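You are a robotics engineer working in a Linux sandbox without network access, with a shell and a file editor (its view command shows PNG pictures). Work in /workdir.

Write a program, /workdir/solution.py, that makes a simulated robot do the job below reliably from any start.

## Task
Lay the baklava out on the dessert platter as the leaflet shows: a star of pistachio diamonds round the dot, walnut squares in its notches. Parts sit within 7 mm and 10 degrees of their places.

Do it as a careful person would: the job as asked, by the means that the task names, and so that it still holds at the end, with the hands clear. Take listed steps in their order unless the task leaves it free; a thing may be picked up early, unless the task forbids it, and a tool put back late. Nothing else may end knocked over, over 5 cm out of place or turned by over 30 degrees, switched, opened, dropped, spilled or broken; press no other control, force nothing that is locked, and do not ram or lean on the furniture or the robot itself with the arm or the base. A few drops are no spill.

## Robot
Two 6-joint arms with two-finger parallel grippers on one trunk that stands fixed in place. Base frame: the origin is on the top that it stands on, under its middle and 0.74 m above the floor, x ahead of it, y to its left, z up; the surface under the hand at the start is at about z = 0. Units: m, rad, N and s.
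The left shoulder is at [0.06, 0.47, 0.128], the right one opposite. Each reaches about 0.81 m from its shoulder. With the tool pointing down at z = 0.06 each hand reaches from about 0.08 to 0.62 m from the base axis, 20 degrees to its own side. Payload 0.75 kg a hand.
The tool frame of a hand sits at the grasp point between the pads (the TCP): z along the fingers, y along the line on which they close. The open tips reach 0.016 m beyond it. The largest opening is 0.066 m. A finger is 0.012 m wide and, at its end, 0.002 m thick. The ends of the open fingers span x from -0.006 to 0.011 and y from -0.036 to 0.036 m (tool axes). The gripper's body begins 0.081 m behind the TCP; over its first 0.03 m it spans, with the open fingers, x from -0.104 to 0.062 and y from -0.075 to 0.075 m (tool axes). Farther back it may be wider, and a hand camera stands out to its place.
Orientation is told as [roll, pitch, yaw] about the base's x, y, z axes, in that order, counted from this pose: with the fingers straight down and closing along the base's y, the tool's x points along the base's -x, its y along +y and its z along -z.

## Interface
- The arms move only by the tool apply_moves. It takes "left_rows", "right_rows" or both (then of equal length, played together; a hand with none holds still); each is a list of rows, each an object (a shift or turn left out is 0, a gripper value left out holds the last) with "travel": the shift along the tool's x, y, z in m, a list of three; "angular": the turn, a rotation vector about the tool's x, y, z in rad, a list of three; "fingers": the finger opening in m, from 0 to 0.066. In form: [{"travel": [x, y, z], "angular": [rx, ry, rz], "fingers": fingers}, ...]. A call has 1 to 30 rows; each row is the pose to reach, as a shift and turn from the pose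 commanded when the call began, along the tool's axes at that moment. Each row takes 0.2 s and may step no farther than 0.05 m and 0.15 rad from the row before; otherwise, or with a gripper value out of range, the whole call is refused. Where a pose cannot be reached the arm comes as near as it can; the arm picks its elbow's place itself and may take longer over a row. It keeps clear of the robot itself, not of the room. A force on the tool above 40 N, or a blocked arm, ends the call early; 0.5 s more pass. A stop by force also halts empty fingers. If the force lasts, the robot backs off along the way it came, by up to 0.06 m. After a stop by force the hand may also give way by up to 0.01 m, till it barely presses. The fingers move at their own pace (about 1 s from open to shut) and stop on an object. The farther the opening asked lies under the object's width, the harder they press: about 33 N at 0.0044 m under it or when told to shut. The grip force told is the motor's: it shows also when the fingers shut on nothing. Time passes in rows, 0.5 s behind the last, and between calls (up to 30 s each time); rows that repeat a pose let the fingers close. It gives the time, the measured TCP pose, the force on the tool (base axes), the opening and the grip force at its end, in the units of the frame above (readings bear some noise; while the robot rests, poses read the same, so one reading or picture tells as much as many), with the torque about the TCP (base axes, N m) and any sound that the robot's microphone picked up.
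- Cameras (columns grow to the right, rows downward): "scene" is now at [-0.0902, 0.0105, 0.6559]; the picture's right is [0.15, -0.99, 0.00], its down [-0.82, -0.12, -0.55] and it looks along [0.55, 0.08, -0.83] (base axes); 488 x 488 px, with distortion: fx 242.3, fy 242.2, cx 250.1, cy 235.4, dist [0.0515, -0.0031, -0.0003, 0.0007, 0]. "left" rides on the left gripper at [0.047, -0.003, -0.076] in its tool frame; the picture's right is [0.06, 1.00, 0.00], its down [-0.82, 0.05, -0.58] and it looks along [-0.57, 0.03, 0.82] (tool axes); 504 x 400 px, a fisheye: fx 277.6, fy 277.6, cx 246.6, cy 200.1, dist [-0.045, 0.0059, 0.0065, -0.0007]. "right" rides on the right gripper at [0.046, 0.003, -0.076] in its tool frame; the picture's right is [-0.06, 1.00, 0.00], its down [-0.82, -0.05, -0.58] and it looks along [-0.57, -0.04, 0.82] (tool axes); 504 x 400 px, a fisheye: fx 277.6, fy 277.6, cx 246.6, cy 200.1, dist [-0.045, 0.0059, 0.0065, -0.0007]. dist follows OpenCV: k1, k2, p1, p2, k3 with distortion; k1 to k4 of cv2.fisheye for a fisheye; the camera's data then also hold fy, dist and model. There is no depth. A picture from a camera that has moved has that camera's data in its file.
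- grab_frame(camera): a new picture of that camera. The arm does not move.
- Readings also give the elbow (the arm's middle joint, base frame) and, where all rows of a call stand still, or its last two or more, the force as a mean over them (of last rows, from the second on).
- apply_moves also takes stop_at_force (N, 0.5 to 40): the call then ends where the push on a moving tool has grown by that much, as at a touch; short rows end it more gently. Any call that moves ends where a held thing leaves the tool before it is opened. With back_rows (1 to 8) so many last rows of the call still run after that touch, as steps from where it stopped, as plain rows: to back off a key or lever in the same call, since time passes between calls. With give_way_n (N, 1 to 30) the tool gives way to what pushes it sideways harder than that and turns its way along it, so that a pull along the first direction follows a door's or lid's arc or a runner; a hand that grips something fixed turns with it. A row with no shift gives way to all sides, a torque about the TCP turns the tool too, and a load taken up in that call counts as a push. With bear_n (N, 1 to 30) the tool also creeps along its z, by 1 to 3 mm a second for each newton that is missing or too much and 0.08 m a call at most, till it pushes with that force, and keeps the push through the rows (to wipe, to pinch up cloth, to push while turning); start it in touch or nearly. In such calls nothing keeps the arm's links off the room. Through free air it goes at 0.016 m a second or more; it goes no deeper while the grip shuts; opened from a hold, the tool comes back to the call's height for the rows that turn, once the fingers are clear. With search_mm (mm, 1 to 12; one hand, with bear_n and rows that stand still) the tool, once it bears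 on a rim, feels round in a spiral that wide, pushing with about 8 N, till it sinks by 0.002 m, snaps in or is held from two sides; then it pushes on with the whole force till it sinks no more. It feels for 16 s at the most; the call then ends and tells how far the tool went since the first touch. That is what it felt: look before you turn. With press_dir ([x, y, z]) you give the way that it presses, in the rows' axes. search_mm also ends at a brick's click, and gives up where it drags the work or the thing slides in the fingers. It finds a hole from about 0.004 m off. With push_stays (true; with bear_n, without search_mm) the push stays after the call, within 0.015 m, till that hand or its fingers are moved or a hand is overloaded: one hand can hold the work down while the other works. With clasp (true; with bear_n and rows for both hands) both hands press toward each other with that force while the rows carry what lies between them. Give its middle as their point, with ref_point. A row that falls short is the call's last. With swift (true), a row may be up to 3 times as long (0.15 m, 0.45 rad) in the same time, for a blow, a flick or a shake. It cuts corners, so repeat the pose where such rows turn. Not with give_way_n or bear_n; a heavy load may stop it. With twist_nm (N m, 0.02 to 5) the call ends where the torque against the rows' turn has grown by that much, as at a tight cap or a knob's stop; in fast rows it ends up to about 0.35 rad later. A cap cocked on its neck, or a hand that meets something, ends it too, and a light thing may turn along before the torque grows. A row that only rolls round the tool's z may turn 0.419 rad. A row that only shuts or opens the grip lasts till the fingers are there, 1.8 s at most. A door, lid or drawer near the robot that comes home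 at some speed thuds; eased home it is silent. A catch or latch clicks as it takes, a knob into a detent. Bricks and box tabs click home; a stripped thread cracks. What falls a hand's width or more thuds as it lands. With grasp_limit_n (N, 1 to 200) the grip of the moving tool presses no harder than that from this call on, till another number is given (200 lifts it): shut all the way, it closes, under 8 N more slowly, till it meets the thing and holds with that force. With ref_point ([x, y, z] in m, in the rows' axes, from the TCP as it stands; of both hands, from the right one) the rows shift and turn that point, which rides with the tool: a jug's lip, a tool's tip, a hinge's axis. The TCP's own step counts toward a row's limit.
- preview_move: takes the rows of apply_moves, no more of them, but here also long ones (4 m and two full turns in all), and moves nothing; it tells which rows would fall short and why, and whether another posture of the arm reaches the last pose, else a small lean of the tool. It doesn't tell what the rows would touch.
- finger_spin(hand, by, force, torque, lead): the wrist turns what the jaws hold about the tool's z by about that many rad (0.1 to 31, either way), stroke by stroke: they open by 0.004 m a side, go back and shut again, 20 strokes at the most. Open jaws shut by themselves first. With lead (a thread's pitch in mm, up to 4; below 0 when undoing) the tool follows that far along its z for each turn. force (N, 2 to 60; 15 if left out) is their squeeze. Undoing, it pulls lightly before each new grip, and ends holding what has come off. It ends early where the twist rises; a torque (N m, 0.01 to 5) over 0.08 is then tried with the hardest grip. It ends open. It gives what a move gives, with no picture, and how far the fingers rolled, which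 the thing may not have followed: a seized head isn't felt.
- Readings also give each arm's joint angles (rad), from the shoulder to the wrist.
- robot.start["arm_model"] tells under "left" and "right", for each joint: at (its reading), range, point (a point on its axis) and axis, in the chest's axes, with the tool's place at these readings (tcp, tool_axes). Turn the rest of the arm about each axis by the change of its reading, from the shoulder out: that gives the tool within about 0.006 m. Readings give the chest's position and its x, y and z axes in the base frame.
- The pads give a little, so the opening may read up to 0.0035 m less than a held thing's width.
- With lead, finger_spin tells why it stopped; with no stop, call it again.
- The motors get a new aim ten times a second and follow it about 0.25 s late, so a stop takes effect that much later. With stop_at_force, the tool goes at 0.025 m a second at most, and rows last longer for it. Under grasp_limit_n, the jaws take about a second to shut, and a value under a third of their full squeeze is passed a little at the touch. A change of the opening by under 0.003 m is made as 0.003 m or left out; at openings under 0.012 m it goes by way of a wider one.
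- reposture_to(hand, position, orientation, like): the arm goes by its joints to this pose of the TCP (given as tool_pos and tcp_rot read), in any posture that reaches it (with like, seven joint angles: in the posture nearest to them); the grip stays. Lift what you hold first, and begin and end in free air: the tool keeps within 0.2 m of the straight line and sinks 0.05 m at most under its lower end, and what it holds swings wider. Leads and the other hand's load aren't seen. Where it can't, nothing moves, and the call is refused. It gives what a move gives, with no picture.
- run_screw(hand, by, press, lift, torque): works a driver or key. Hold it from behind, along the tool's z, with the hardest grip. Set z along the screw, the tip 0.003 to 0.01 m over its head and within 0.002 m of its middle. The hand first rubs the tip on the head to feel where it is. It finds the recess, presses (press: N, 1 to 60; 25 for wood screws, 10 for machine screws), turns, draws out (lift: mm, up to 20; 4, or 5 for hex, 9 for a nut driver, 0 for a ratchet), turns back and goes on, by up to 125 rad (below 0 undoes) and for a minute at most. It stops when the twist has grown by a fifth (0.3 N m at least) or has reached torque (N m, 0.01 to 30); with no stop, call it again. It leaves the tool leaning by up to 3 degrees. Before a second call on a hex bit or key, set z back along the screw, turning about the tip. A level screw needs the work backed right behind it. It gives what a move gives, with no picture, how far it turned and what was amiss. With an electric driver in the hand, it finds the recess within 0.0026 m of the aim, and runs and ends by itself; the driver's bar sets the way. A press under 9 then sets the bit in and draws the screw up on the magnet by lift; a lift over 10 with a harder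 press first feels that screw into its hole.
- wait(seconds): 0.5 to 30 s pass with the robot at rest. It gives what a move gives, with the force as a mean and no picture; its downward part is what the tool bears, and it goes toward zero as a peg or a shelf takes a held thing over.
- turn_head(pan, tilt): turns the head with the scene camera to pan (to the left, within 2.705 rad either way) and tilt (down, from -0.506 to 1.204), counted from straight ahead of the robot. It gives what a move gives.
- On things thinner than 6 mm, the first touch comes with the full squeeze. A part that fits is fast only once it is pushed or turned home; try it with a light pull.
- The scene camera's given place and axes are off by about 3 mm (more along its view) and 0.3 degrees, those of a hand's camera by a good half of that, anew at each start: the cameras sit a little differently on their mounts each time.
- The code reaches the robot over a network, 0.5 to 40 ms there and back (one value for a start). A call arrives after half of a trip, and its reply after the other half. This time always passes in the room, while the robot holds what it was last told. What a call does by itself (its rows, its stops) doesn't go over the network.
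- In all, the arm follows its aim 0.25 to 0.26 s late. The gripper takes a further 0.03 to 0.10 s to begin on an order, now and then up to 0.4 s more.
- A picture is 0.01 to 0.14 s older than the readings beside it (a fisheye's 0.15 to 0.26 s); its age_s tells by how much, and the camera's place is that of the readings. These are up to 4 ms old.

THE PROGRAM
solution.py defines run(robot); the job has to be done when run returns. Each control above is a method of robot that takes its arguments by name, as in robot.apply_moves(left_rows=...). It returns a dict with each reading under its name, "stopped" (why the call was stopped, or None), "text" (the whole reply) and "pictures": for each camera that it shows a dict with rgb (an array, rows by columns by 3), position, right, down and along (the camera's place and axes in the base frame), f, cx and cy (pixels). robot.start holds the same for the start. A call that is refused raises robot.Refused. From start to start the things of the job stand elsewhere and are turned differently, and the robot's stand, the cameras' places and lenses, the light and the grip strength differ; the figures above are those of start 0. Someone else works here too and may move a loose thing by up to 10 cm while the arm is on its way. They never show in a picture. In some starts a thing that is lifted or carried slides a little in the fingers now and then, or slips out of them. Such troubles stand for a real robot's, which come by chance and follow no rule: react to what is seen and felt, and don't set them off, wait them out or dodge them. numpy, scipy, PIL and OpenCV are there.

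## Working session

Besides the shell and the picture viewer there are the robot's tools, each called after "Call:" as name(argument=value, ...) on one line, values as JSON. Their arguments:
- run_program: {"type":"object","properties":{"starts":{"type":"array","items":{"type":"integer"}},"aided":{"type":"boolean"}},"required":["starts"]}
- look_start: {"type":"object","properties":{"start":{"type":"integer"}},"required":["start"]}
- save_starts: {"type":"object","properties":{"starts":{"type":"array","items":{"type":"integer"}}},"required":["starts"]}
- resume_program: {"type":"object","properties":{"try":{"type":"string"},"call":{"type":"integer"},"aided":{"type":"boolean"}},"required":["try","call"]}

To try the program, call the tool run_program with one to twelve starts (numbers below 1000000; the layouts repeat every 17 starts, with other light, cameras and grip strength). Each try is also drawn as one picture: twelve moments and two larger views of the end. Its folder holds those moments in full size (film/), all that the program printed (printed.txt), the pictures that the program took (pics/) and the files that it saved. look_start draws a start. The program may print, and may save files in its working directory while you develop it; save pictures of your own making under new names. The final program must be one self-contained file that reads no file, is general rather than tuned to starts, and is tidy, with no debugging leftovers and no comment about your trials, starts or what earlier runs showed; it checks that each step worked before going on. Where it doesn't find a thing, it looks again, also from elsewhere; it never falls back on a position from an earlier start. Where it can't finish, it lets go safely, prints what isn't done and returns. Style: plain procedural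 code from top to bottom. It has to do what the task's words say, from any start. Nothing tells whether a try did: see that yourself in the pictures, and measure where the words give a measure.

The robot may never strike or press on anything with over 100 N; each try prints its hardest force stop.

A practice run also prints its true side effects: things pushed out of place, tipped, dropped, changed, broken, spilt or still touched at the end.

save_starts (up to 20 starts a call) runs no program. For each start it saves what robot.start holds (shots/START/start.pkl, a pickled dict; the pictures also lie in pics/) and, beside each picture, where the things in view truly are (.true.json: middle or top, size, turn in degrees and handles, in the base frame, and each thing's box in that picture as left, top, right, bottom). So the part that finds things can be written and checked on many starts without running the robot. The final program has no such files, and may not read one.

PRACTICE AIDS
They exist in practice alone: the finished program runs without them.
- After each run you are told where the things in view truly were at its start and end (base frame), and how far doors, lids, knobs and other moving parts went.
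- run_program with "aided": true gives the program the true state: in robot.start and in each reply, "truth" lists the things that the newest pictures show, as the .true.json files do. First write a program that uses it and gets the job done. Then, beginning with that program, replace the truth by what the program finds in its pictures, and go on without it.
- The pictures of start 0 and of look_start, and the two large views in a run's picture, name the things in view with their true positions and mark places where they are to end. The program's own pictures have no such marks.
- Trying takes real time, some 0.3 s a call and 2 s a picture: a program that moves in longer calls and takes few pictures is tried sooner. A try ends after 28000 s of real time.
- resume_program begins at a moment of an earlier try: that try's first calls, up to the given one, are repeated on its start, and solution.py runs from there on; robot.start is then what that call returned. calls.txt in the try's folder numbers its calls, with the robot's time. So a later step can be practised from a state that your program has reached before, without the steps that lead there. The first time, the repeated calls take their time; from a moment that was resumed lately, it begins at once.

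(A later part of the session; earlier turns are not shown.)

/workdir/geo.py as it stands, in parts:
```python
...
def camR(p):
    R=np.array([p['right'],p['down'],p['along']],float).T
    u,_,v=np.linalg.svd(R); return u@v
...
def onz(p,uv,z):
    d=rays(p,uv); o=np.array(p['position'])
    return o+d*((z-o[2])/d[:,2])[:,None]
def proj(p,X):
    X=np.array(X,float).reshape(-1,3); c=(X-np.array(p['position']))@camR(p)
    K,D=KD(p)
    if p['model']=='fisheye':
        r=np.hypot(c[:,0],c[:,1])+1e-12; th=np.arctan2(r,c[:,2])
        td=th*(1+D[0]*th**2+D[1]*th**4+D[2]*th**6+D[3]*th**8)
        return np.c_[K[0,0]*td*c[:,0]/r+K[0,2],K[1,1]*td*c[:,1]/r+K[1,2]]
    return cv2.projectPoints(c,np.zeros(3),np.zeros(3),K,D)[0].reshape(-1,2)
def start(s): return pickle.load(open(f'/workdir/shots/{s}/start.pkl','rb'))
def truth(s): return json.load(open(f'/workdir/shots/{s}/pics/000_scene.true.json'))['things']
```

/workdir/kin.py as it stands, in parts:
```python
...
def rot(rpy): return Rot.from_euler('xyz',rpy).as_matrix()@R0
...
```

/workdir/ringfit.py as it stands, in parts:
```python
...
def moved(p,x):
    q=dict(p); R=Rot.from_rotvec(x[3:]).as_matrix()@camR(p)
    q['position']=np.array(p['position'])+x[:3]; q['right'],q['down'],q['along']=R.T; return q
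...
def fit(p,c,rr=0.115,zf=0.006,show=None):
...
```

Call:
run_program(starts=[9], aided=true)

```text
start 9: the program ran to its end; ended at 95 s after 101 calls; force stops 0; side effects: none; picture: runs/005_start9/film.png
truly, at the start (base frame, m): dessert platter middle [0.295, -0.01, 0.008], turned 90.0 degrees; pistachio baklava middle [0.241, 0.375, 0.018], turned -101.0 degrees; pistachio baklava middle [0.218, 0.272, 0.018], turned -102.0 degrees; pistachio baklava middle [0.311, 0.363, 0.018], turned -106.0 degrees; pistachio baklava middle [0.292, 0.255, 0.018], turned -104.0 degrees; pistachio baklava middle [0.387, 0.348, 0.018], turned -97.0 degrees; pistachio baklava middle [0.364, 0.241, 0.018], turned -101.0 degrees; pistachio baklava middle [0.456, 0.333, 0.018], turned -101.0 degrees; pistachio baklava middle [0.439, 0.229, 0.018], turned -105.0 degrees; walnut baklava middle [0.2, -0.239, 0.018], turned -95.0 degrees; walnut baklava middle [0.197, -0.323, 0.018], turned -97.0 degrees; walnut baklava middle [0.271, -0.242, 0.018], turned -92.0 degrees; walnut baklava middle [0.268, -0.324, 0.018], turned -94.0 degrees; walnut baklava middle [0.346, -0.246, 0.018], turned -96.0 degrees; walnut baklava middle [0.343, -0.328, 0.018], turned -89.0 degrees; walnut baklava middle [0.42, -0.247, 0.018], turned -89.0 degrees
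truly, at the end (base frame, m): dessert platter middle [0.295, -0.01, 0.008], turned 90.0 degrees; pistachio baklava middle [0.241, 0.375, 0.018], turned -101.0 degrees; pistachio baklava middle [0.218, 0.272, 0.018], turned -102.0 degrees; pistachio baklava middle [0.311, 0.363, 0.018], turned -106.0 degrees; pistachio baklava middle [0.267, 0.037, 0.022], turned -73.0 degrees; pistachio baklava middle [0.387, 0.348, 0.018], turned -97.0 degrees; pistachio baklava middle [0.364, 0.241, 0.018], turned -101.0 degrees; pistachio baklava middle [0.456, 0.333, 0.018], turned -101.0 degrees; pistachio baklava middle [0.439, 0.229, 0.018], turned -105.0 degrees; walnut baklava middle [0.2, -0.239, 0.018], turned -95.0 degrees; walnut baklava middle [0.197, -0.323, 0.018], turned -97.0 degrees; walnut baklava middle [0.271, -0.242, 0.018], turned -92.0 degrees; walnut baklava middle [0.28, -0.062, 0.022], turned -37.0 degrees; walnut baklava middle [0.346, -0.246, 0.018], turned -96.0 degrees; walnut baklava middle [0.343, -0.328, 0.018], turned -89.0 degrees; walnut baklava middle [0.42, -0.247, 0.018], turned -89.0 degrees
: 'walnut baklava', 'centre': [0.279, -0.062, 0.025], 'size': [0.042, 0.042, 0.028], 'yaw': -38.0, 'tilt': 2, 'foot_top_z': [0.01, 0.039]}
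right cmd [ 0.275  -0.055   0.0467] [0.  0.  0.9] err [-0.3 -2.2 -5.4] [ 0.     0.016 -0.006] 0.0417 3.1 None 78.9
[0.3, 0.42, 1.13]
    {'name': 'walnut baklava', 'centre': [0.279, -0.062, 0.023], 'size': [0.042, 0.042, 0.028], 'yaw': -38.0, 'tilt': 2, 'foot_top_z': [0.008, 0.038]}
right cmd [ 0.275  -0.055   0.0447] [0.  0.  0.9] err [-0.5 -2.3 -4.6] [ 0.     0.014 -0.005] 0.0417 2.8 None 80.0
[0.32, 0.27, 2.98]
    {'name': 'walnut baklava', 'centre': [0.279, -0.062, 0.022], 'size': [0.042, 0.042, 0.028], 'yaw': -38.0, 'tilt': 1, 'foot_top_z': [0.008, 0.036]}
right cmd [ 0.275  -0.055   0.0427] [0.  0.  0.9] err [-0.4 -2.1 -3.1] [ 0.     0.014 -0.005] 0.042 3.5 None 81.2
[0.01, -1.06, 4.47]
    {'name': 'walnut baklava', 'centre': [0.28, -0.062, 0.022], 'size': [0.042, 0.042, 0.028], 'yaw': -37.0, 'tilt': 0, 'foot_top_z': [0.008, 0.036]}
right cmd [ 0.275  -0.055   0.0407] [0.  0.  0.9] err [-0.1 -1.7 -1.6] [ 0.     0.011 -0.005] 0.042 3.0 None 82.3
[-0.05, -0.71, 4.93]
    {'name': 'walnut baklava', 'centre': [0.28, -0.061, 0.022], 'size': [0.042, 0.042, 0.028], 'yaw': -37.0, 'tilt': 0, 'foot_top_z': [0.008, 0.036]}
right cmd [ 0.275  -0.055   0.0407] [0.  0.  0.9] err [-0.1 -2.  -4.4] [-0.002  0.011 -0.005] 0.0459 0.0 None 83.2
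    {'name': 'walnut baklava', 'centre': [0.28, -0.061, 0.022], 'size': [0.042, 0.042, 0.028], 'yaw': -37.0, 'tilt': 0, 'foot_top_z': [0.008, 0.036]}
right cmd [ 0.275  -0.055   0.0807] [0.  0.  0.9] err [ -2.4  -7.1 -18.1] [-0.007  0.044 -0.005] 0.0459 0.0 None 84.4
    {'name': 'walnut baklava', 'centre': [0.28, -0.062, 0.022], 'size': [0.042, 0.042, 0.028], 'yaw': -37.0, 'tilt': 0, 'foot_top_z': [0.008, 0.036]}
right cmd [ 0.275  -0.055   0.0807] [0.  0.  0.9] err [ -1.6  -7.  -17. ] [-0.011  0.042 -0.003] 0.0658 0.1 None 85.3
right cmd [ 0.275  -0.055   0.1307] [0.  0.  0.9] err [ -1.   -5.5 -19.7] [-0.012  0.043 -0.005] 0.0658 0.0 None 86.4
right cmd [ 0.315  -0.055   0.1307] [0.  0.  0.9] err [-3.3 -3.6 -9.9] [-0.005  0.023  0.003] 0.0658 0.1 None 87.5
right cmd [ 0.315  -0.015   0.1307] [0.  0.  0.3] err [ 0.1 -4.7 -9.5] [-0.021  0.018 -0.001] 0.0658 0.0 None 89.3
right cmd [ 0.275  -0.055   0.0907] [0.  0.  1.5] err [  1.7  -3.1 -16.1] [ 0.016  0.032 -0.008] 0.0658 0.0 None 92.0
right cmd [ 0.3  -0.35  0.2 ] [0. 0. 0.] err [ 1.   0.8 -6.4] [-0.007  0.014  0.011] 0.0658 0.1 None 95.1
```

```bash
cd /workdir; grep -E "^(left|right) cmd|baklava|^\[" runs/005_start9/printed.txt | sed -e "s/'size': \[[^]]*\], //; s/'name': //" | head -62 | tail -52; python3 -c "
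import pickle,cv2,numpy as np
D=pickle.load(open('runs/005_start9/log.pkl','rb'))
P=[l['r']['pictures'][l['hand']] for l in D['log'] if l['kind']=='pic']
print(len(P))
ims=[P[i]['rgb'][::-1,::-1,::-1] for i in [0,3,5]]+[P[i]['rgb'][:,:,::-1] for i in [4,8,10,17,27,36]]
cv2.imwrite('v/a.png',np.vstack([np.hstack(ims[3*j:3*j+3]) for j in range(3)]))
"
```

```text
left cmd [0.292 0.255 0.07 ] [ 0.     0.    -1.422] err [-1.8  1.3 -7.3] [-0.012  0.021  0.   ] 0.0655 0.0 None 29.1
left cmd [0.2936 0.2538 0.0766] [ 0.     0.    -1.422] err [ -5.9   4.8 -11.4] [-0.021  0.031 -0.001] 0.0655 0.0 None 30.1
    {'pistachio baklava', 'centre': [0.292, 0.255, 0.018], 'yaw': -104.0, 'tilt': 0, 'foot_top_z': [0.004, 0.032]}
left cmd [0.2936 0.2538 0.0566] [ 0.     0.    -1.422] err [-1.1  0.7 -1.5] [-0.003  0.009  0.   ] 0.0655 0.1 None 31.0
left cmd [0.2931 0.2543 0.0375] [ 0.     0.    -1.422] err [-1.2  0.7 -2. ] [-0.002  0.009  0.   ] 0.0655 0.0 None 31.9
    {'pistachio baklava', 'centre': [0.292, 0.255, 0.018], 'yaw': -104.0, 'tilt': 0, 'foot_top_z': [0.004, 0.032]}
left cmd [0.2931 0.2543 0.0375] [ 0.     0.    -1.422] err [-2.   1.  -4.4] [-0.005  0.005 -0.003] 0.0283 2.8 None 35.7
    {'pistachio baklava', 'centre': [0.287, 0.253, 0.018], 'yaw': -102.0, 'tilt': 0, 'foot_top_z': [0.004, 0.032]}
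left cmd [0.2931 0.2543 0.0375] [ 0.     0.    -1.422] err [-2.   1.1 -4.4] [-0.005  0.005 -0.003] 0.028 2.6 None 37.3
left cmd [0.2931 0.2543 0.1075] [ 0.     0.    -1.422] err [ -5.9   3.7 -11. ] [-0.023  0.03  -0.002] 0.0283 2.9 None 38.6
    {'pistachio baklava', 'centre': [0.281, 0.256, 0.081], 'yaw': -103.0, 'tilt': 2, 'foot_top_z': [0.067, 0.096]}
left cmd [0.275 0.035 0.11 ] [ 0.   0.  -0.9] err [-1.4  5.7 -9.9] [ 0.003  0.023 -0.006] 0.0283 2.7 None 40.9
left cmd [0.275 0.035 0.07 ] [ 0.   0.  -0.9] err [ 0.3  2.6 -6.4] [ 0.002  0.01  -0.006] 0.0283 3.0 None 42.0
    {'pistachio baklava', 'centre': [0.267, 0.036, 0.049], 'yaw': -73.0, 'tilt': 3, 'foot_top_z': [0.034, 0.065]}
left cmd [0.275  0.035  0.0524] [ 0.   0.  -0.9] err [ 0.6  2.3 -4.2] [ 0.002  0.009 -0.006] 0.0283 3.3 None 43.0
    {'pistachio baklava', 'centre': [0.267, 0.036, 0.034], 'yaw': -73.0, 'tilt': 3, 'foot_top_z': [0.019, 0.049]}
left cmd [0.275  0.035  0.0504] [ 0.   0.  -0.9] err [ 0.4  2.4 -4.7] [ 0.002  0.01  -0.006] 0.0283 2.9 None 44.1
[0.47, -0.9, 1.88]
    {'pistachio baklava', 'centre': [0.267, 0.036, 0.032], 'yaw': -73.0, 'tilt': 3, 'foot_top_z': [0.016, 0.047]}
left cmd [0.275  0.035  0.0484] [ 0.   0.  -0.9] err [ 0.4  2.3 -3.9] [ 0.002  0.01  -0.006] 0.028 3.0 None 45.2
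[0.53, -0.82, 1.21]
    {'pistachio baklava', 'centre': [0.267, 0.036, 0.03], 'yaw': -73.0, 'tilt': 3, 'foot_top_z': [0.015, 0.045]}
left cmd [0.275  0.035  0.0464] [ 0.   0.  -0.9] err [ 0.7  2.2 -4.5] [ 0.002  0.01  -0.006] 0.028 2.8 None 46.3
[0.5, -0.93, 1.59]
    {'pistachio baklava', 'centre': [0.267, 0.036, 0.028], 'yaw': -73.0, 'tilt': 3, 'foot_top_z': [0.012, 0.043]}
left cmd [0.275  0.035  0.0444] [ 0.   0.  -0.9] err [ 0.7  2.  -5.3] [ 0.002  0.01  -0.006] 0.028 2.8 None 47.5
[0.36, -0.84, 1.34]
    {'pistachio baklava', 'centre': [0.267, 0.036, 0.025], 'yaw': -73.0, 'tilt': 3, 'foot_top_z': [0.01, 0.04]}
left cmd [0.275  0.035  0.0424] [ 0.   0.  -0.9] err [ 0.3  2.6 -5. ] [ 0.002  0.01  -0.006] 0.028 2.7 None 48.6
[0.51, -0.48, 1.32]
    {'pistachio baklava', 'centre': [0.267, 0.036, 0.023], 'yaw': -73.0, 'tilt': 3, 'foot_top_z': [0.008, 0.038]}
left cmd [0.275  0.035  0.0424] [ 0.   0.  -0.9] err [ 0.5  3.  -5.3] [0.005 0.01  0.003] 0.0322 0.0 None 49.8
    {'pistachio baklava', 'centre': [0.267, 0.036, 0.022], 'yaw': -73.0, 'tilt': 0, 'foot_top_z': [0.008, 0.036]}
left cmd [0.275  0.035  0.0824] [ 0.   0.  -0.9] err [ -2.    6.6 -20.6] [0.012 0.045 0.003] 0.0322 0.1 None 51.0
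    {'pistachio baklava', 'centre': [0.267, 0.037, 0.022], 'yaw': -73.0, 'tilt': 0, 'foot_top_z': [0.008, 0.036]}
left cmd [0.275  0.035  0.0824] [ 0.   0.  -0.9] err [ -1.9   5.8 -19.7] [0.012 0.044 0.003] 0.0661 0.1 None 52.1
left cmd [0.275  0.035  0.1324] [ 0.   0.  -0.9] err [ -1.1   3.8 -21.2] [0.014 0.047 0.003] 0.0661 0.0 None 53.2
left cmd [0.315  0.035  0.1324] [ 0.   0.  -0.9] err [-2.9  3.  -8.3] [0.007 0.025 0.008] 0.0661 0.0 None 54.4
left cmd [ 0.315  -0.005   0.1324] [ 0.   0.  -0.3] err [  0.8   4.8 -10.7] [0.021 0.019 0.003] 0.0661 0.1 None 56.1
left cmd [0.275  0.035  0.0924] [ 0.   0.  -1.5] err [  0.5   2.6 -17.8] [-0.012  0.03   0.011] 0.0661 0.0 None 58.8
left cmd [0.3  0.35 0.2 ] [0. 0. 0.] err [ 1. -1. -5.] [ 0.01   0.016 -0.009] 0.0661 0.1 None 61.9
right cmd [ 0.268 -0.324  0.07 ] [ 0.    0.   -0.07] err [-1.3 -1.3  0.7] [-0.005  0.002 -0.   ] 0.0661 0.1 None 63.6
right cmd [ 0.2692 -0.3228  0.0694] [ 0.    0.   -0.07] err [-1.8 -2.2 -0.9] [-0.007  0.005 -0.   ] 0.0661 0.0 None 64.6
    {'walnut baklava', 'centre': [0.268, -0.324, 0.018], 'yaw': -94.0, 'tilt': 0, 'foot_top_z': [0.004, 0.032]}
right cmd [ 0.2692 -0.3228  0.0494] [ 0.    0.   -0.07] err [-0.7 -1.2 -0.4] [-0.005  0.002 -0.001] 0.0661 0.0 None 65.5
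right cmd [ 0.2687 -0.3228  0.0364] [ 0.    0.   -0.07] err [-1.  -1.6 -0.5] [-0.005  0.002  0.001] 0.0661 0.1 None 66.4
    {'walnut baklava', 'centre': [0.268, -0.324, 0.018], 'yaw': -94.0, 'tilt': 0, 'foot_top_z': [0.004, 0.032]}
right cmd [ 0.2687 -0.3228  0.0364] [ 0.    0.   -0.07] err [-1.9 -1.6 -2.2] [-0.005  0.005 -0.   ] 0.0417 3.3 None 69.2
    {'walnut baklava', 'centre': [0.269, -0.328, 0.018], 'yaw': -93.0, 'tilt': 0, 'foot_top_z': [0.004, 0.032]}
right cmd [ 0.2687 -0.3228  0.0364] [ 0.    0.   -0.07] err [-1.9 -1.7 -2.2] [-0.005  0.005 -0.   ] 0.0417 3.0 None 70.8
right cmd [ 0.2687 -0.3228  0.1064] [ 0.    0.   -0.07] err [-3.8 -3.  -8.3] [-0.022  0.021 -0.002] 0.0417 2.8 None 72.1
    {'walnut baklava', 'centre': [0.267, -0.331, 0.082], 'yaw': -93.0, 'tilt': 1, 'foot_top_z': [0.067, 0.096]}
43
```

View /workdir/v/a.png

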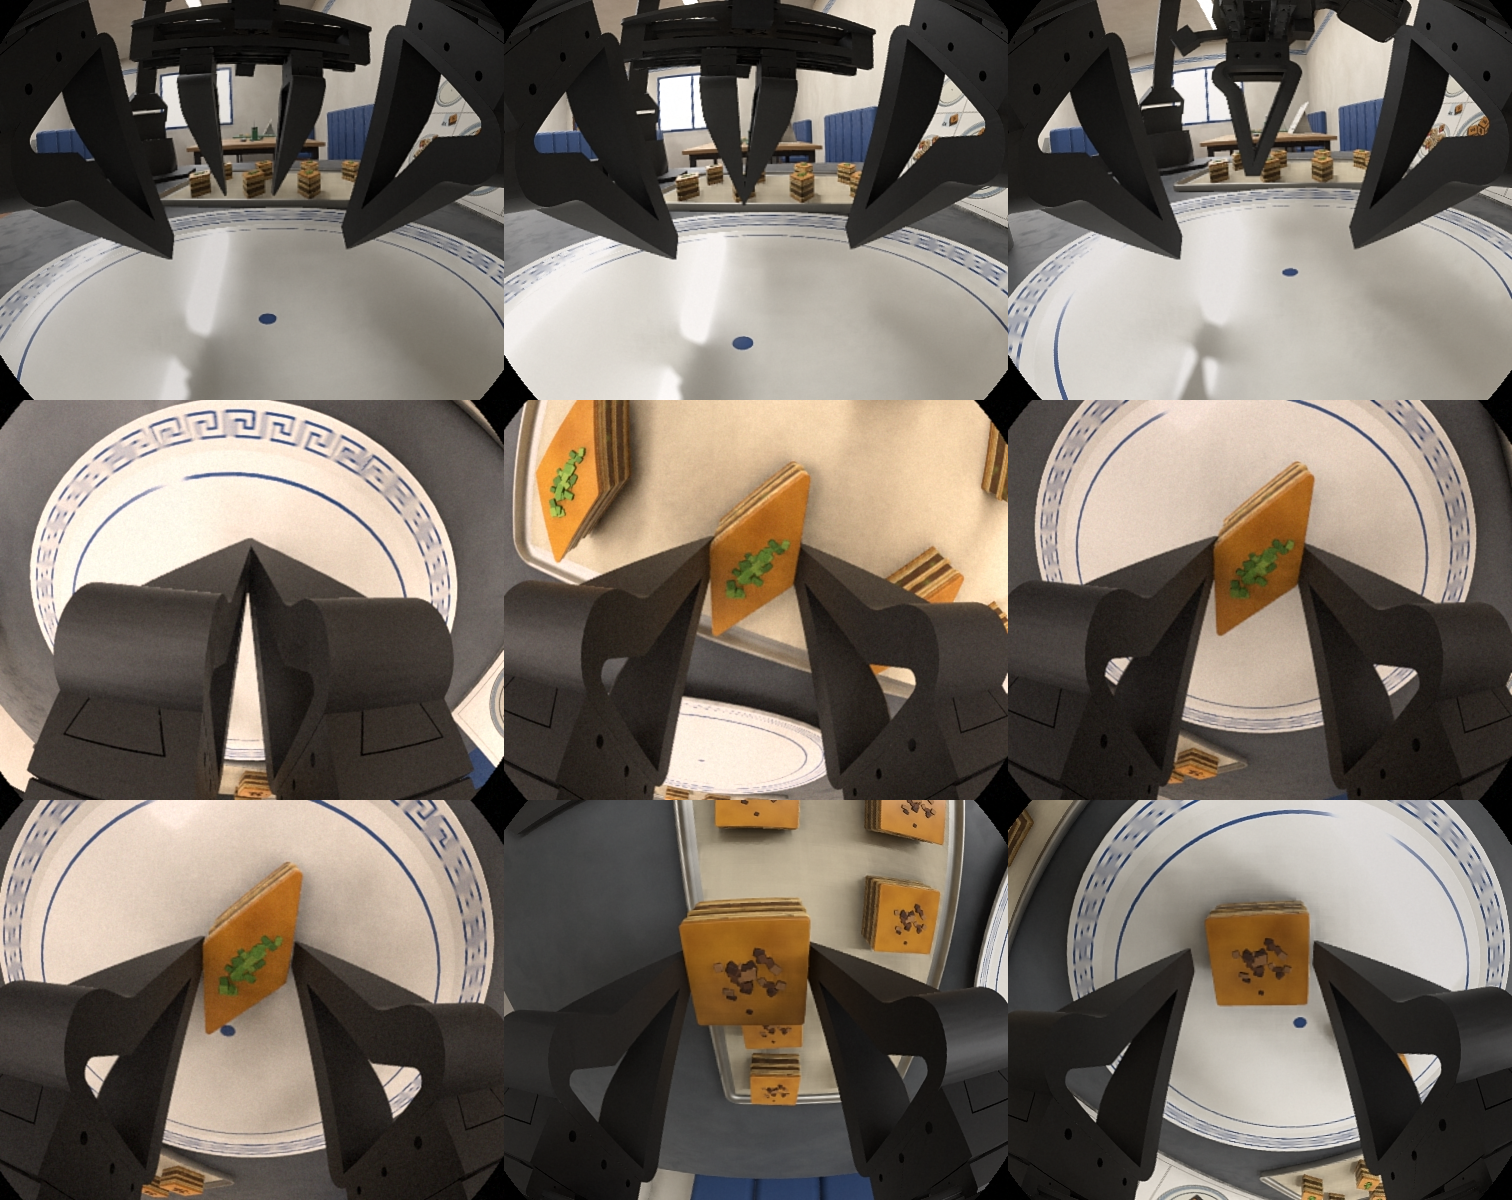

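```bash
cd /workdir; cat > m1.py <<'EOF'
from ringfit import *
from kin import rot
D=pickle.load(open('runs/005_start9/log.pkl','rb'))
L=[l for l in D['log'] if l['kind']=='pic']
outs=[]
for i in (0,3,5):
    l=L[i]; p=l['r']['pictures']['right']; t=np.array(l['read']['left_tool_pos']); R=rot(l['read']['left_tcp_rot'])
    g=(np.arange(500)-250)*0.00016
    u=R[:,1] if i<5 else R[:,0]
    X=t+g[None,:,None]*u+(g[:,None,None]-0.01)*R[:,2]
    m=proj(p,X).reshape(500,500,2).astype('f4')
    im=cv2.remap(p['rgb'][:,:,::-1],m[...,0],m[...,1],cv2.INTER_CUBIC)
    im=(255*(im/255.)**0.55).astype('u1')
    for k in range(0,500,125): im[k+31::62,::5]=(0,0,255)
    outs.append(im)
# rim pattern
rows=[]
for i in (4,19,20,21,22,23,37,38,39,40):
    l=L[i]; h=l['hand']; p=l['r']['pictures'][h]; f=fit(p,[0.295,-0.01],zf=0.008)
    if f is None: continue
    print(i,h,(f[0][:3]*1000).round(1),np.degrees(f[0][3:]).round(2),f[1:])
    q=moved(p,f[0]); a=np.radians(np.arange(1500)*0.24); rr=np.arange(0.118,0.152,0.0005)
    zz=np.interp(rr,[0.12,0.13,0.15],[0.008,0.013,0.016])
    X=np.stack([0.295+rr[:,None]*np.cos(a),-0.01+rr[:,None]*np.sin(a),zz[:,None]+0*a],-1)
    m=proj(q,X).reshape(len(rr),-1,2).astype('f4')
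    rows.append(cv2.remap(p['rgb'][:,:,::-1],m[...,0],m[...,1],cv2.INTER_CUBIC))
cv2.imwrite('v/a.png',np.vstack([np.hstack(outs)]+rows))
EOF
python3 m1.py
```

```text
19 left [-1.9 -0.8  1.1] [-2.66  2.33  0.  ] (np.int64(126), np.float64(0.07199296110680255))
20 left [-2.8 -0.7  1.3] [-2.78  2.39 -0.  ] (np.int64(136), np.float64(0.0615491627050185))
21 left [-2.8 -0.4  1.5] [-2.85  2.21 -0.  ] (np.int64(125), np.float64(0.05329931273500445))
22 left [-1.8  0.8  2.9] [-2.85  2.44 -0.  ] (np.int64(108), np.float64(0.055949673843569296))
23 left [-2.7 -0.5 -0.5] [-2.85  2.34  0.  ] (np.int64(119), np.float64(0.06441436390467606))
37 right [ 0.5 -1.  -1.2] [-2.59 -1.96  0.  ] (np.int64(125), np.float64(0.08155642942217742))
38 right [ 0.7 -0.6 -2. ] [-2.58 -2.04 -0.  ] (np.int64(105), np.float64(0.07608900364746352))
39 right [ 0.6 -0.9 -1.2] [-2.64 -1.91  0.  ] (np.int64(129), np.float64(0.07204456019608207))
40 right [-0.2  0.9 -3.1] [-2.65 -2.12  0.  ] (np.int64(103), np.float64(0.06905220117331803))
```

View /workdir/v/a.png

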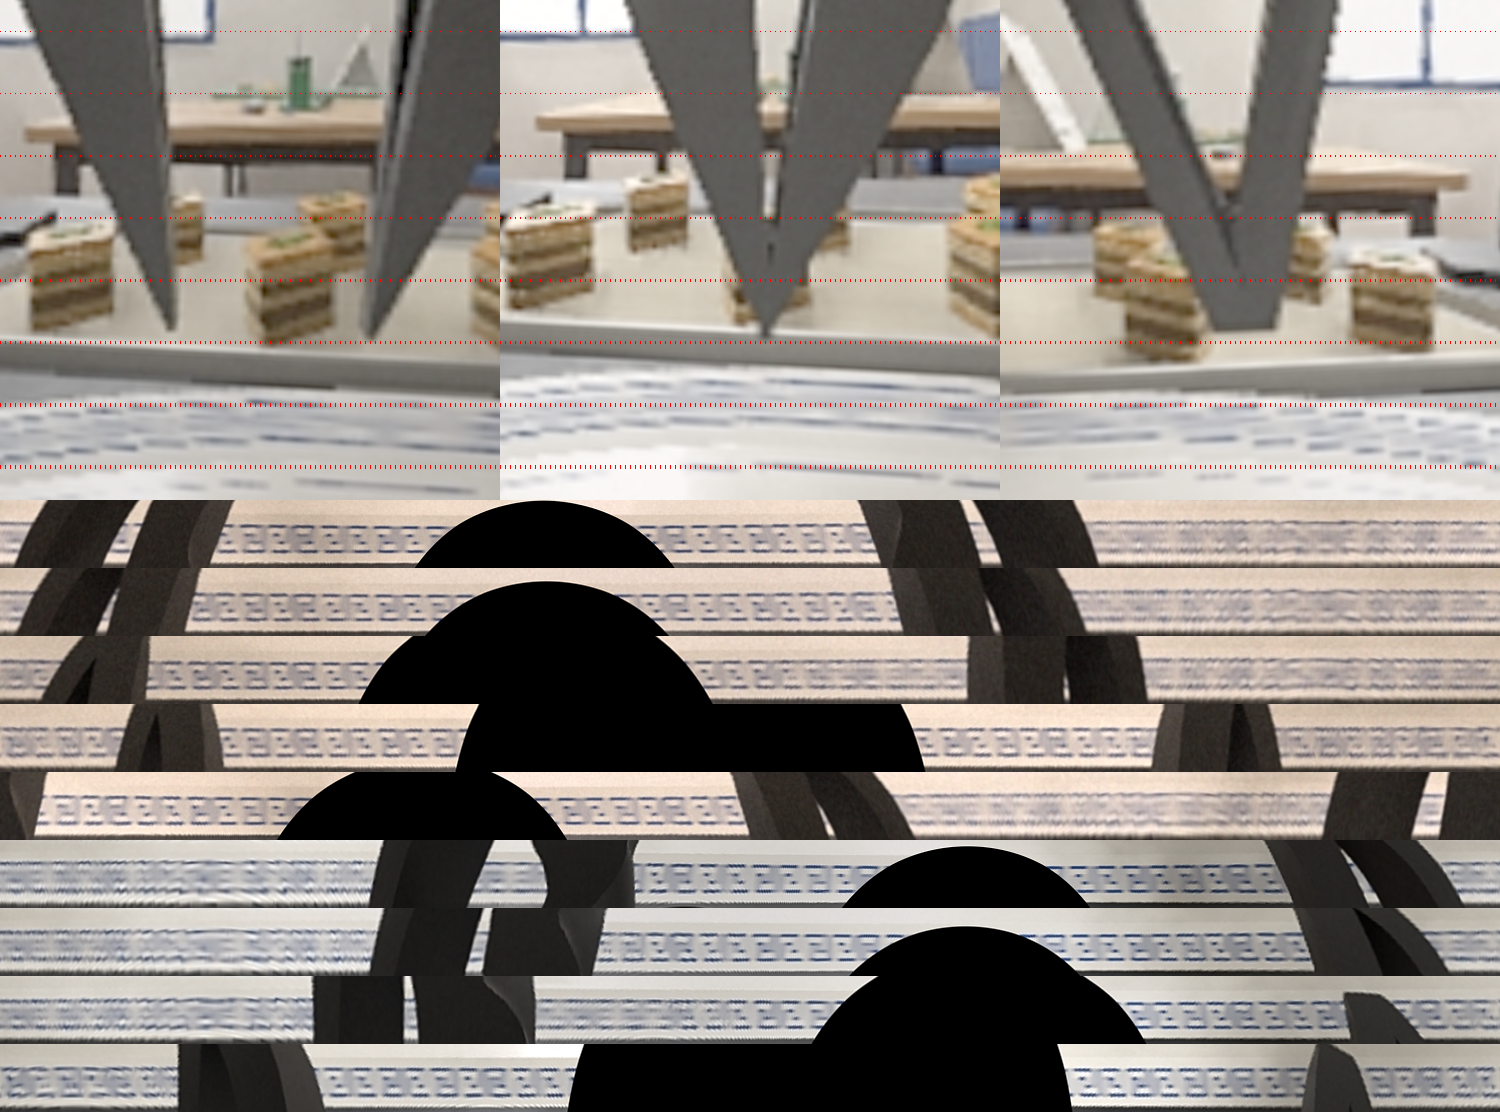

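View /workdir/runs/005_start9/film.png

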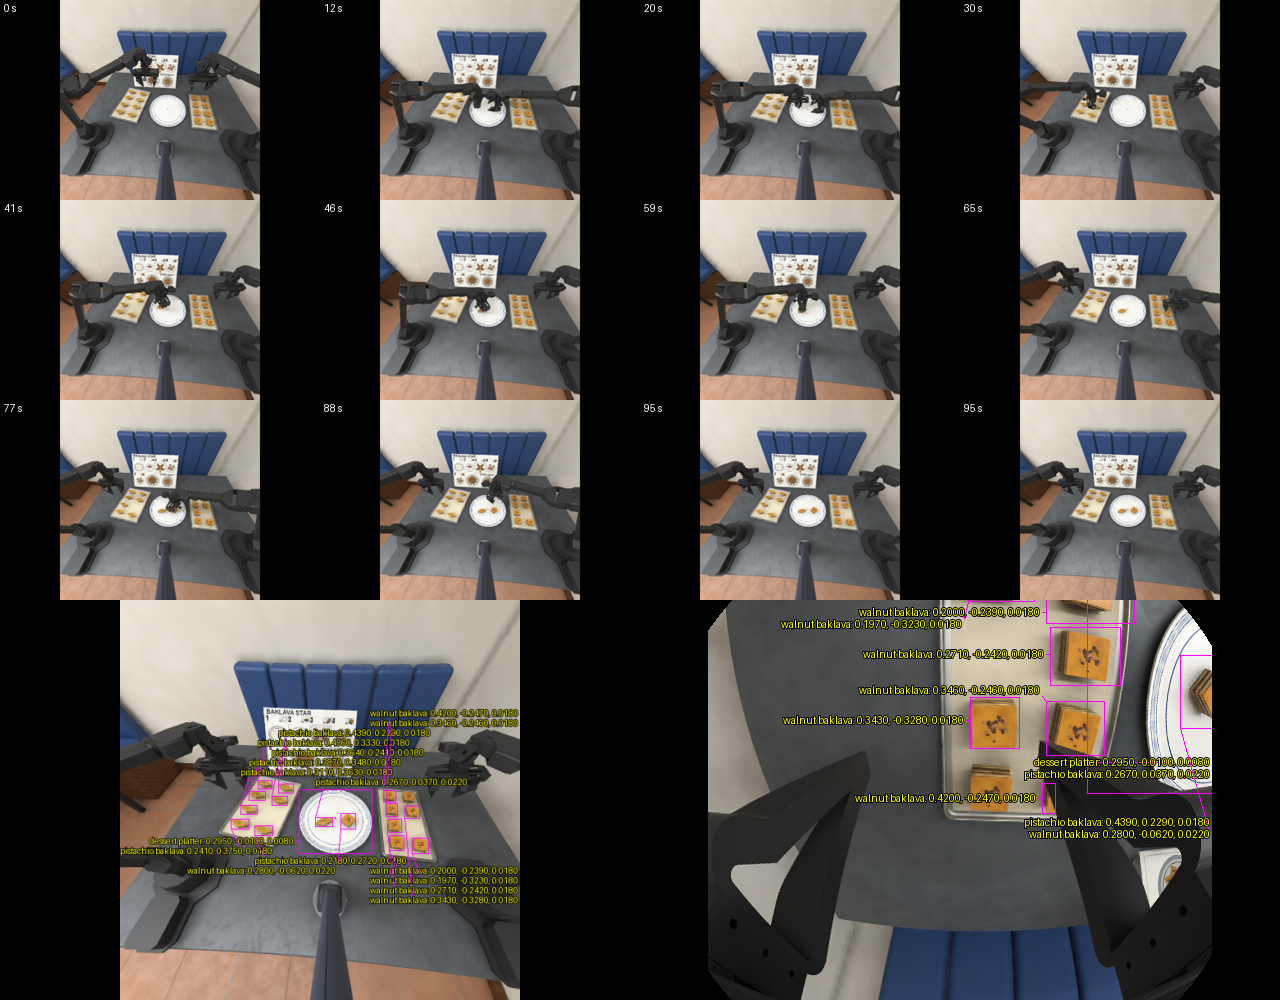

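```bash
cd /workdir; cat > m2.py <<'EOF'
from geo import *
ims=[]
for s in range(17):
    p=start(s)['pictures']['scene']; T=truth(s)
    gx=np.arange(0.9,-0.35,-0.004); gy=np.arange(0.75,-0.75,-0.004)
    X=np.stack(np.broadcast_arrays(gx[:,None],gy[None],0.),-1)
    m=proj(p,X).reshape(len(gx),len(gy),2).astype('f4')
    im=cv2.remap(p['rgb'],m[...,0],m[...,1],cv2.INTER_LINEAR).astype(float)
    red=im[...,0]-im[...,2]
    pts=[]
    for j,y in enumerate(gy):
        if 0.12<abs(y)<0.3:
            col=red[:,j]; k=np.where((gx<-0.02)&(col>30))[0]
            if len(k): k=k[0]; pts.append((y,gx[k]+0.004*(col[k]-30)/(col[k]-col[k-1])))
    pts=np.array(pts); a=np.polyfit(pts[:,0],pts[:,1],1)
    pl=np.array(T[0]['centre'])
    g=im.min(2); lp=[]
    for j,y in enumerate(gy):
        if abs(y-pl[1])<0.19:
            col=g[:,j]; k=np.where((gx>pl[0]+0.18)&(gx<pl[0]+0.28)&(col>140))[0]
            if len(k): lp.append((y,gx[k[-1]]))
    lp=np.array(lp); from scipy.stats import theilslopes; b=theilslopes(lp[:,1],lp[:,0])
    print(s,'table',round(-np.degrees(a[0]),1),round(a[1],3),'leaflet',round(-np.degrees(b[0]),1),round(b[1]-pl[0],3),'platter',(T[0]['yaw']+45)%90-45)
EOF
python3 m2.py
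cat > m3.py <<'EOF'
import cv2,numpy as np
from scipy.optimize import least_squares
from scipy.ndimage import map_coordinates
for k in (1,2):
    im=cv2.imread(f'v/leaf{k}.png').astype(float); g=cv2.GaussianBlur(im[...,2],(0,0),1.5)
    c=np.array([450.,451.])
    a=np.linspace(0,2*np.pi,360,endpoint=False); u=np.c_[np.cos(a),np.sin(a)]
    def circ(r0,r1):
        r=np.arange(r0,r1,0.25); P=c+u[:,None]*r[None,:,None]; v=map_coordinates(g,[P[...,1],P[...,0]],order=1,cval=255)
        rr=r[v.argmin(1)]; ok=(v.max(1)-v.min(1)>45)&(v[:,0]>110)&(v[:,-1]>110); return (c+u*rr[:,None])[ok]
    ring=circ(312,352); rim=circ(412,448)
    def H(x,P):
        d=P-x[:2]; w=1+d@x[5:7]; return np.c_[x[2]*d[:,0]+x[3]*d[:,1],x[3]*d[:,0]+x[4]*d[:,1]]/w[:,None]
    sub=g[435:467,434:466]; w=np.maximum(90-sub,0)*(np.hypot(*np.mgrid[-16:16,-16:16])<14); dot=np.array([434+(w.sum(0)@np.arange(32))/w.sum(),435+(w.sum(1)@np.arange(32))/w.sum()])
    o=least_squares(lambda x:np.r_[np.linalg.norm(H(x,ring),axis=1)-115,5*H(x,dot[None])[0]],[450,451,.345,0,.345,0,0],loss='cauchy',x_scale=[1,1,.01,.01,.01,1e-5,1e-5]); x=o.x
    print('rim radius if ring is 115:',np.median(np.linalg.norm(H(x,rim),axis=1)))
    org=((im[...,2]-im[...,0])>75).astype('u1')
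    cs,_=cv2.findContours(org,cv2.RETR_EXTERNAL,cv2.CHAIN_APPROX_NONE); R=[]
    for ct in cs:
        if cv2.contourArea(ct)<4000: continue
        P=H(x,cv2.convexHull(ct)[:,0].astype(float)).astype('f4'); M=cv2.moments(P); m=np.array([M['m10'],M['m01']])/M['m00']
        e=m/np.linalg.norm(m); R.append((np.linalg.norm(m),np.degrees(np.arctan2(m[1],m[0]))%45,np.sqrt(abs(M['m00'])),(P@e).min(),(P@e).max(),np.ptp(P@[e[1],-e[0]])))
    R=np.array(sorted(R)); print(len(R)); print(R[R[:,0]<60].mean(0).round(2),R[R[:,0]<60].std(0).round(2)); print(R[R[:,0]>60].mean(0).round(2),R[R[:,0]>60].std(0).round(2))
EOF
python3 m3.py
```

```text
0 table 0.2 -0.079 leaflet -2.4 0.272 platter 4.0
1 table 0.0 -0.08 leaflet 7.9 0.262 platter -1.0
2 table 0.2 -0.078 leaflet -0.0 0.211 platter 0.0
3 table -0.0 -0.083 leaflet 1.2 0.248 platter -3.0
4 table -0.1 -0.124 leaflet -0.0 0.221 platter -3.0
5 table -0.1 -0.075 leaflet -0.0 0.225 platter 0.0
6 table 0.1 -0.13 leaflet -0.0 0.181 platter 2.0
7 table 0.0 -0.077 leaflet -0.0 0.214 platter 1.0
8 table 0.2 -0.08 leaflet 1.7 0.237 platter -1.0
9 table -0.2 -0.124 leaflet -0.0 0.265 platter 0.0
10 table 0.2 -0.078 leaflet -4.1 0.226 platter 0.0
11 table -0.2 -0.078 leaflet 1.9 0.193 platter 3.0
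12 table 0.0 -0.077 leaflet 3.2 0.237 platter 1.0
13 table -0.1 -0.078 leaflet 2.7 0.211 platter 1.0
14 table 0.0 -0.075 leaflet 1.7 0.193 platter 0.0
15 table -0.3 -0.077 leaflet -0.0 0.226 platter -1.0
16 table -0.0 -0.079 leaflet -1.9 0.275 platter 2.0
rim radius if ring is 115: 149.0763426044389
16
[42.79  2.39 31.31 11.36 74.13 27.11] [0.12 0.08 0.29 0.19 0.32 0.38]
[ 78.63  24.96  39.43  52.14 105.04  52.91] [0.1  0.1  0.33 0.18 0.31 0.56]
rim radius if ring is 115: 149.074241038428
16
[42.94  2.44 30.52 11.86 73.8  26.65] [0.16 0.07 0.27 0.27 0.25 0.3 ]
[ 78.66  24.97  38.87  52.47 104.7   52.38] [0.1  0.11 0.25 0.11 0.23 0.36]
```

```bash
cd /workdir; cat > m4.py <<'EOF'
from ringfit import *
from scipy.ndimage import gaussian_filter1d
D=pickle.load(open('runs/005_start9/log.pkl','rb'))
L=[l for l in D['log'] if l['kind']=='pic']
def poly(x):
    c,s=np.cos(x[2]),np.sin(x[2]); P=np.array([[x[4],0],[0,x[5]],[-x[4],0],[0,-x[5]]])
    return np.c_[P@np.array([[c,s],[-s,c]])+x[:2],np.full(4,x[3])]
def meas(q,V,win):
    im=q['rgb'].astype('f4'); sat=(im[...,0]-im[...,2])/(im[...,0]+10); out=[]
    for k in range(4):
        a,b=V[k],V[(k+1)%4]; e=(b-a)/np.linalg.norm(b-a); n=np.array([e[1],-e[0],0])
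        t=np.linspace(0.12,0.88,16); s=np.arange(-win,win,0.0001)
        X=a+t[:,None,None]*(b-a)+s[None,:,None]*n; m=proj(q,X).reshape(16,-1,2)
        v=map_coordinates(sat,[m[...,1],m[...,0]],order=1); d=-gaussian_filter1d(v,3,axis=1,order=1)
        top=np.median(v[:,:5]); sc=d*(np.roll(v,8,1)>top-0.1)
        j=sc.argmax(1); out.append(m[np.arange(16),j])
    return out
for idx,x0 in (((19,20,21,22,23),[0.267,0.037,np.radians(-73),0.033,0.036,0.015]),((37,38,39,40,41),[0.28,-0.062,np.radians(8),0.033,0.0297,0.0297])):
    Q=[]
    for i in idx:
        l=L[i]; p=l['r']['pictures'][l['hand']]; f=fit(p,[0.295,-0.01],zf=0.008)
        if f: Q.append(moved(p,f[0]))
    x=np.r_[x0,np.zeros(len(Q))]
    for win in (0.005,0.003,0.002,0.002):
        def V(x,i):
            P=poly(x); return (P-[0.295,-0.01,0])@Rot.from_rotvec([0,0,x[6+i]]).as_matrix().T+[0.295,-0.01,0]
        M=[meas(q,V(x,i),win) for i,q in enumerate(Q)]
        def res(x):
            r=[]
            for i,q in enumerate(Q):
                P=V(x,i)
                for k in range(4):
                    e=P[(k+1)%4]-P[k]; e/=np.linalg.norm(e); r.append((onz(q,M[i][k],x[3])-P[k])@[e[1],-e[0],0]*1000)
            return np.r_[np.concatenate(r),x[6:]*100]
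        o=least_squares(res,x,loss='cauchy',f_scale=0.3,x_scale=0.01); x=o.x
    print('xy',(x[:2]*1000).round(1),'yaw',np.degrees(x[2]).round(1),'top z',round(x[3]*1000,2),'half diagonals',(x[4:6]*1000).round(2),'width',round(2000*x[4]*x[5]/np.hypot(x[4],x[5]),2),np.degrees(x[6:]).round(2),np.median(abs(o.fun)))
    print(np.median(o.fun[:-len(Q)].reshape(len(Q),4,16),axis=2).round(2))
EOF
python3 m4.py
```

```text
xy [267.4  36.4] yaw -74.1 top z 33.86 half diagonals [37.14 15.42] width 28.48 [-0.47  0.01  0.32  0.65 -0.3 ] 0.09559676821899765
[[-0.01 -0.   -0.05  0.11]
 [-0.    0.01 -0.06 -0.  ]
 [ 0.35  0.11  0.09  0.01]
 [ 0.14  0.    0.1   0.01]
 [-0.   -0.09 -0.01 -0.19]]
xy [279.9 -61.9] yaw 7.3 top z 33.75 half diagonals [29.18 29.39] width 41.41 [-0.39 -0.09  0.24  0.12 -0.03] 0.1015683247790744
[[ 0.02 -0.09  0.15 -0.1 ]
 [ 0.01  0.01 -0.05 -0.  ]
 [-0.24 -0.1   0.5   0.11]
 [ 0.11  0.11  0.01  0.  ]
 [ 0.09  0.03 -0.09 -0.01]]
```

```bash
cd /workdir; cat > m5.py <<'EOF'
from ringfit import *
from kin import rot
ims=[]
for s in range(17):
    d=start(s)
    for h in ('left','right'):
        p=d['pictures'][h]; t=np.array(d[h+'_tool_pos']); R=rot(d[h+'_tcp_rot'])
        if s<6: print(s,h,(R.T@(p['position']-t)*1000).round(1),np.degrees(Rot.from_matrix(R.T@camR(p)).as_rotvec()).round(2))
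        if s in (0,1,2,3,5,7):
            im=cv2.resize(p['rgb'][:,:,::-1],None,fx=4,fy=4,interpolation=cv2.INTER_CUBIC); im=(255*(im/255.)**0.6).astype('u1')
            for sg in (-1,1):
                for X in ([0.0055,0.033,0.016],[-0.0055,0.033,0.016],[0.0055+0.009,0.0345+0.0074,-0.004],[-0.0055-0.0034,0.0338,-0.004]):
                    u=proj(p,t+R@(np.array(X)*[1,sg,1]))[0]; cv2.circle(im,tuple(((u+0.5)*4).astype(int).tolist()),3,(0,0,255),-1)
            ims.append(np.hstack([im[480:880,440:690],im[480:880,1290:1540]]))
cv2.imwrite('v/a.png',np.vstack([np.hstack(ims[3*j:3*j+3]) for j in range(3)]))
EOF
python3 m5.py
```

```text
0 left [ 46.1  -2.8 -76. ] [-28.06 -26.55  83.58]
0 right [ 45.7   3.8 -75.8] [-26.77 -28.64  90.22]
1 left [ 46.6  -2.7 -75.9] [-28.11 -26.46  83.67]
1 right [ 46.9   3.6 -75.6] [-26.86 -28.5   90.27]
2 left [ 46.4  -3.  -75.8] [-28.15 -26.5   83.62]
2 right [ 46.8   1.8 -75.6] [-26.98 -28.6   90.14]
3 left [ 46.3  -2.6 -76.3] [-28.05 -26.4   83.68]
3 right [ 45.8   4.  -75.9] [-26.83 -28.52  90.23]
4 left [ 46.4  -2.6 -76.2] [-27.95 -26.39  83.8 ]
4 right [ 47.5   2.7 -75.7] [-26.8  -28.45  90.36]
5 left [ 46.1  -2.6 -75.8] [-28.18 -26.41  83.66]
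5 right [ 45.7   3.9 -75.7] [-26.91 -28.53  90.27]
```

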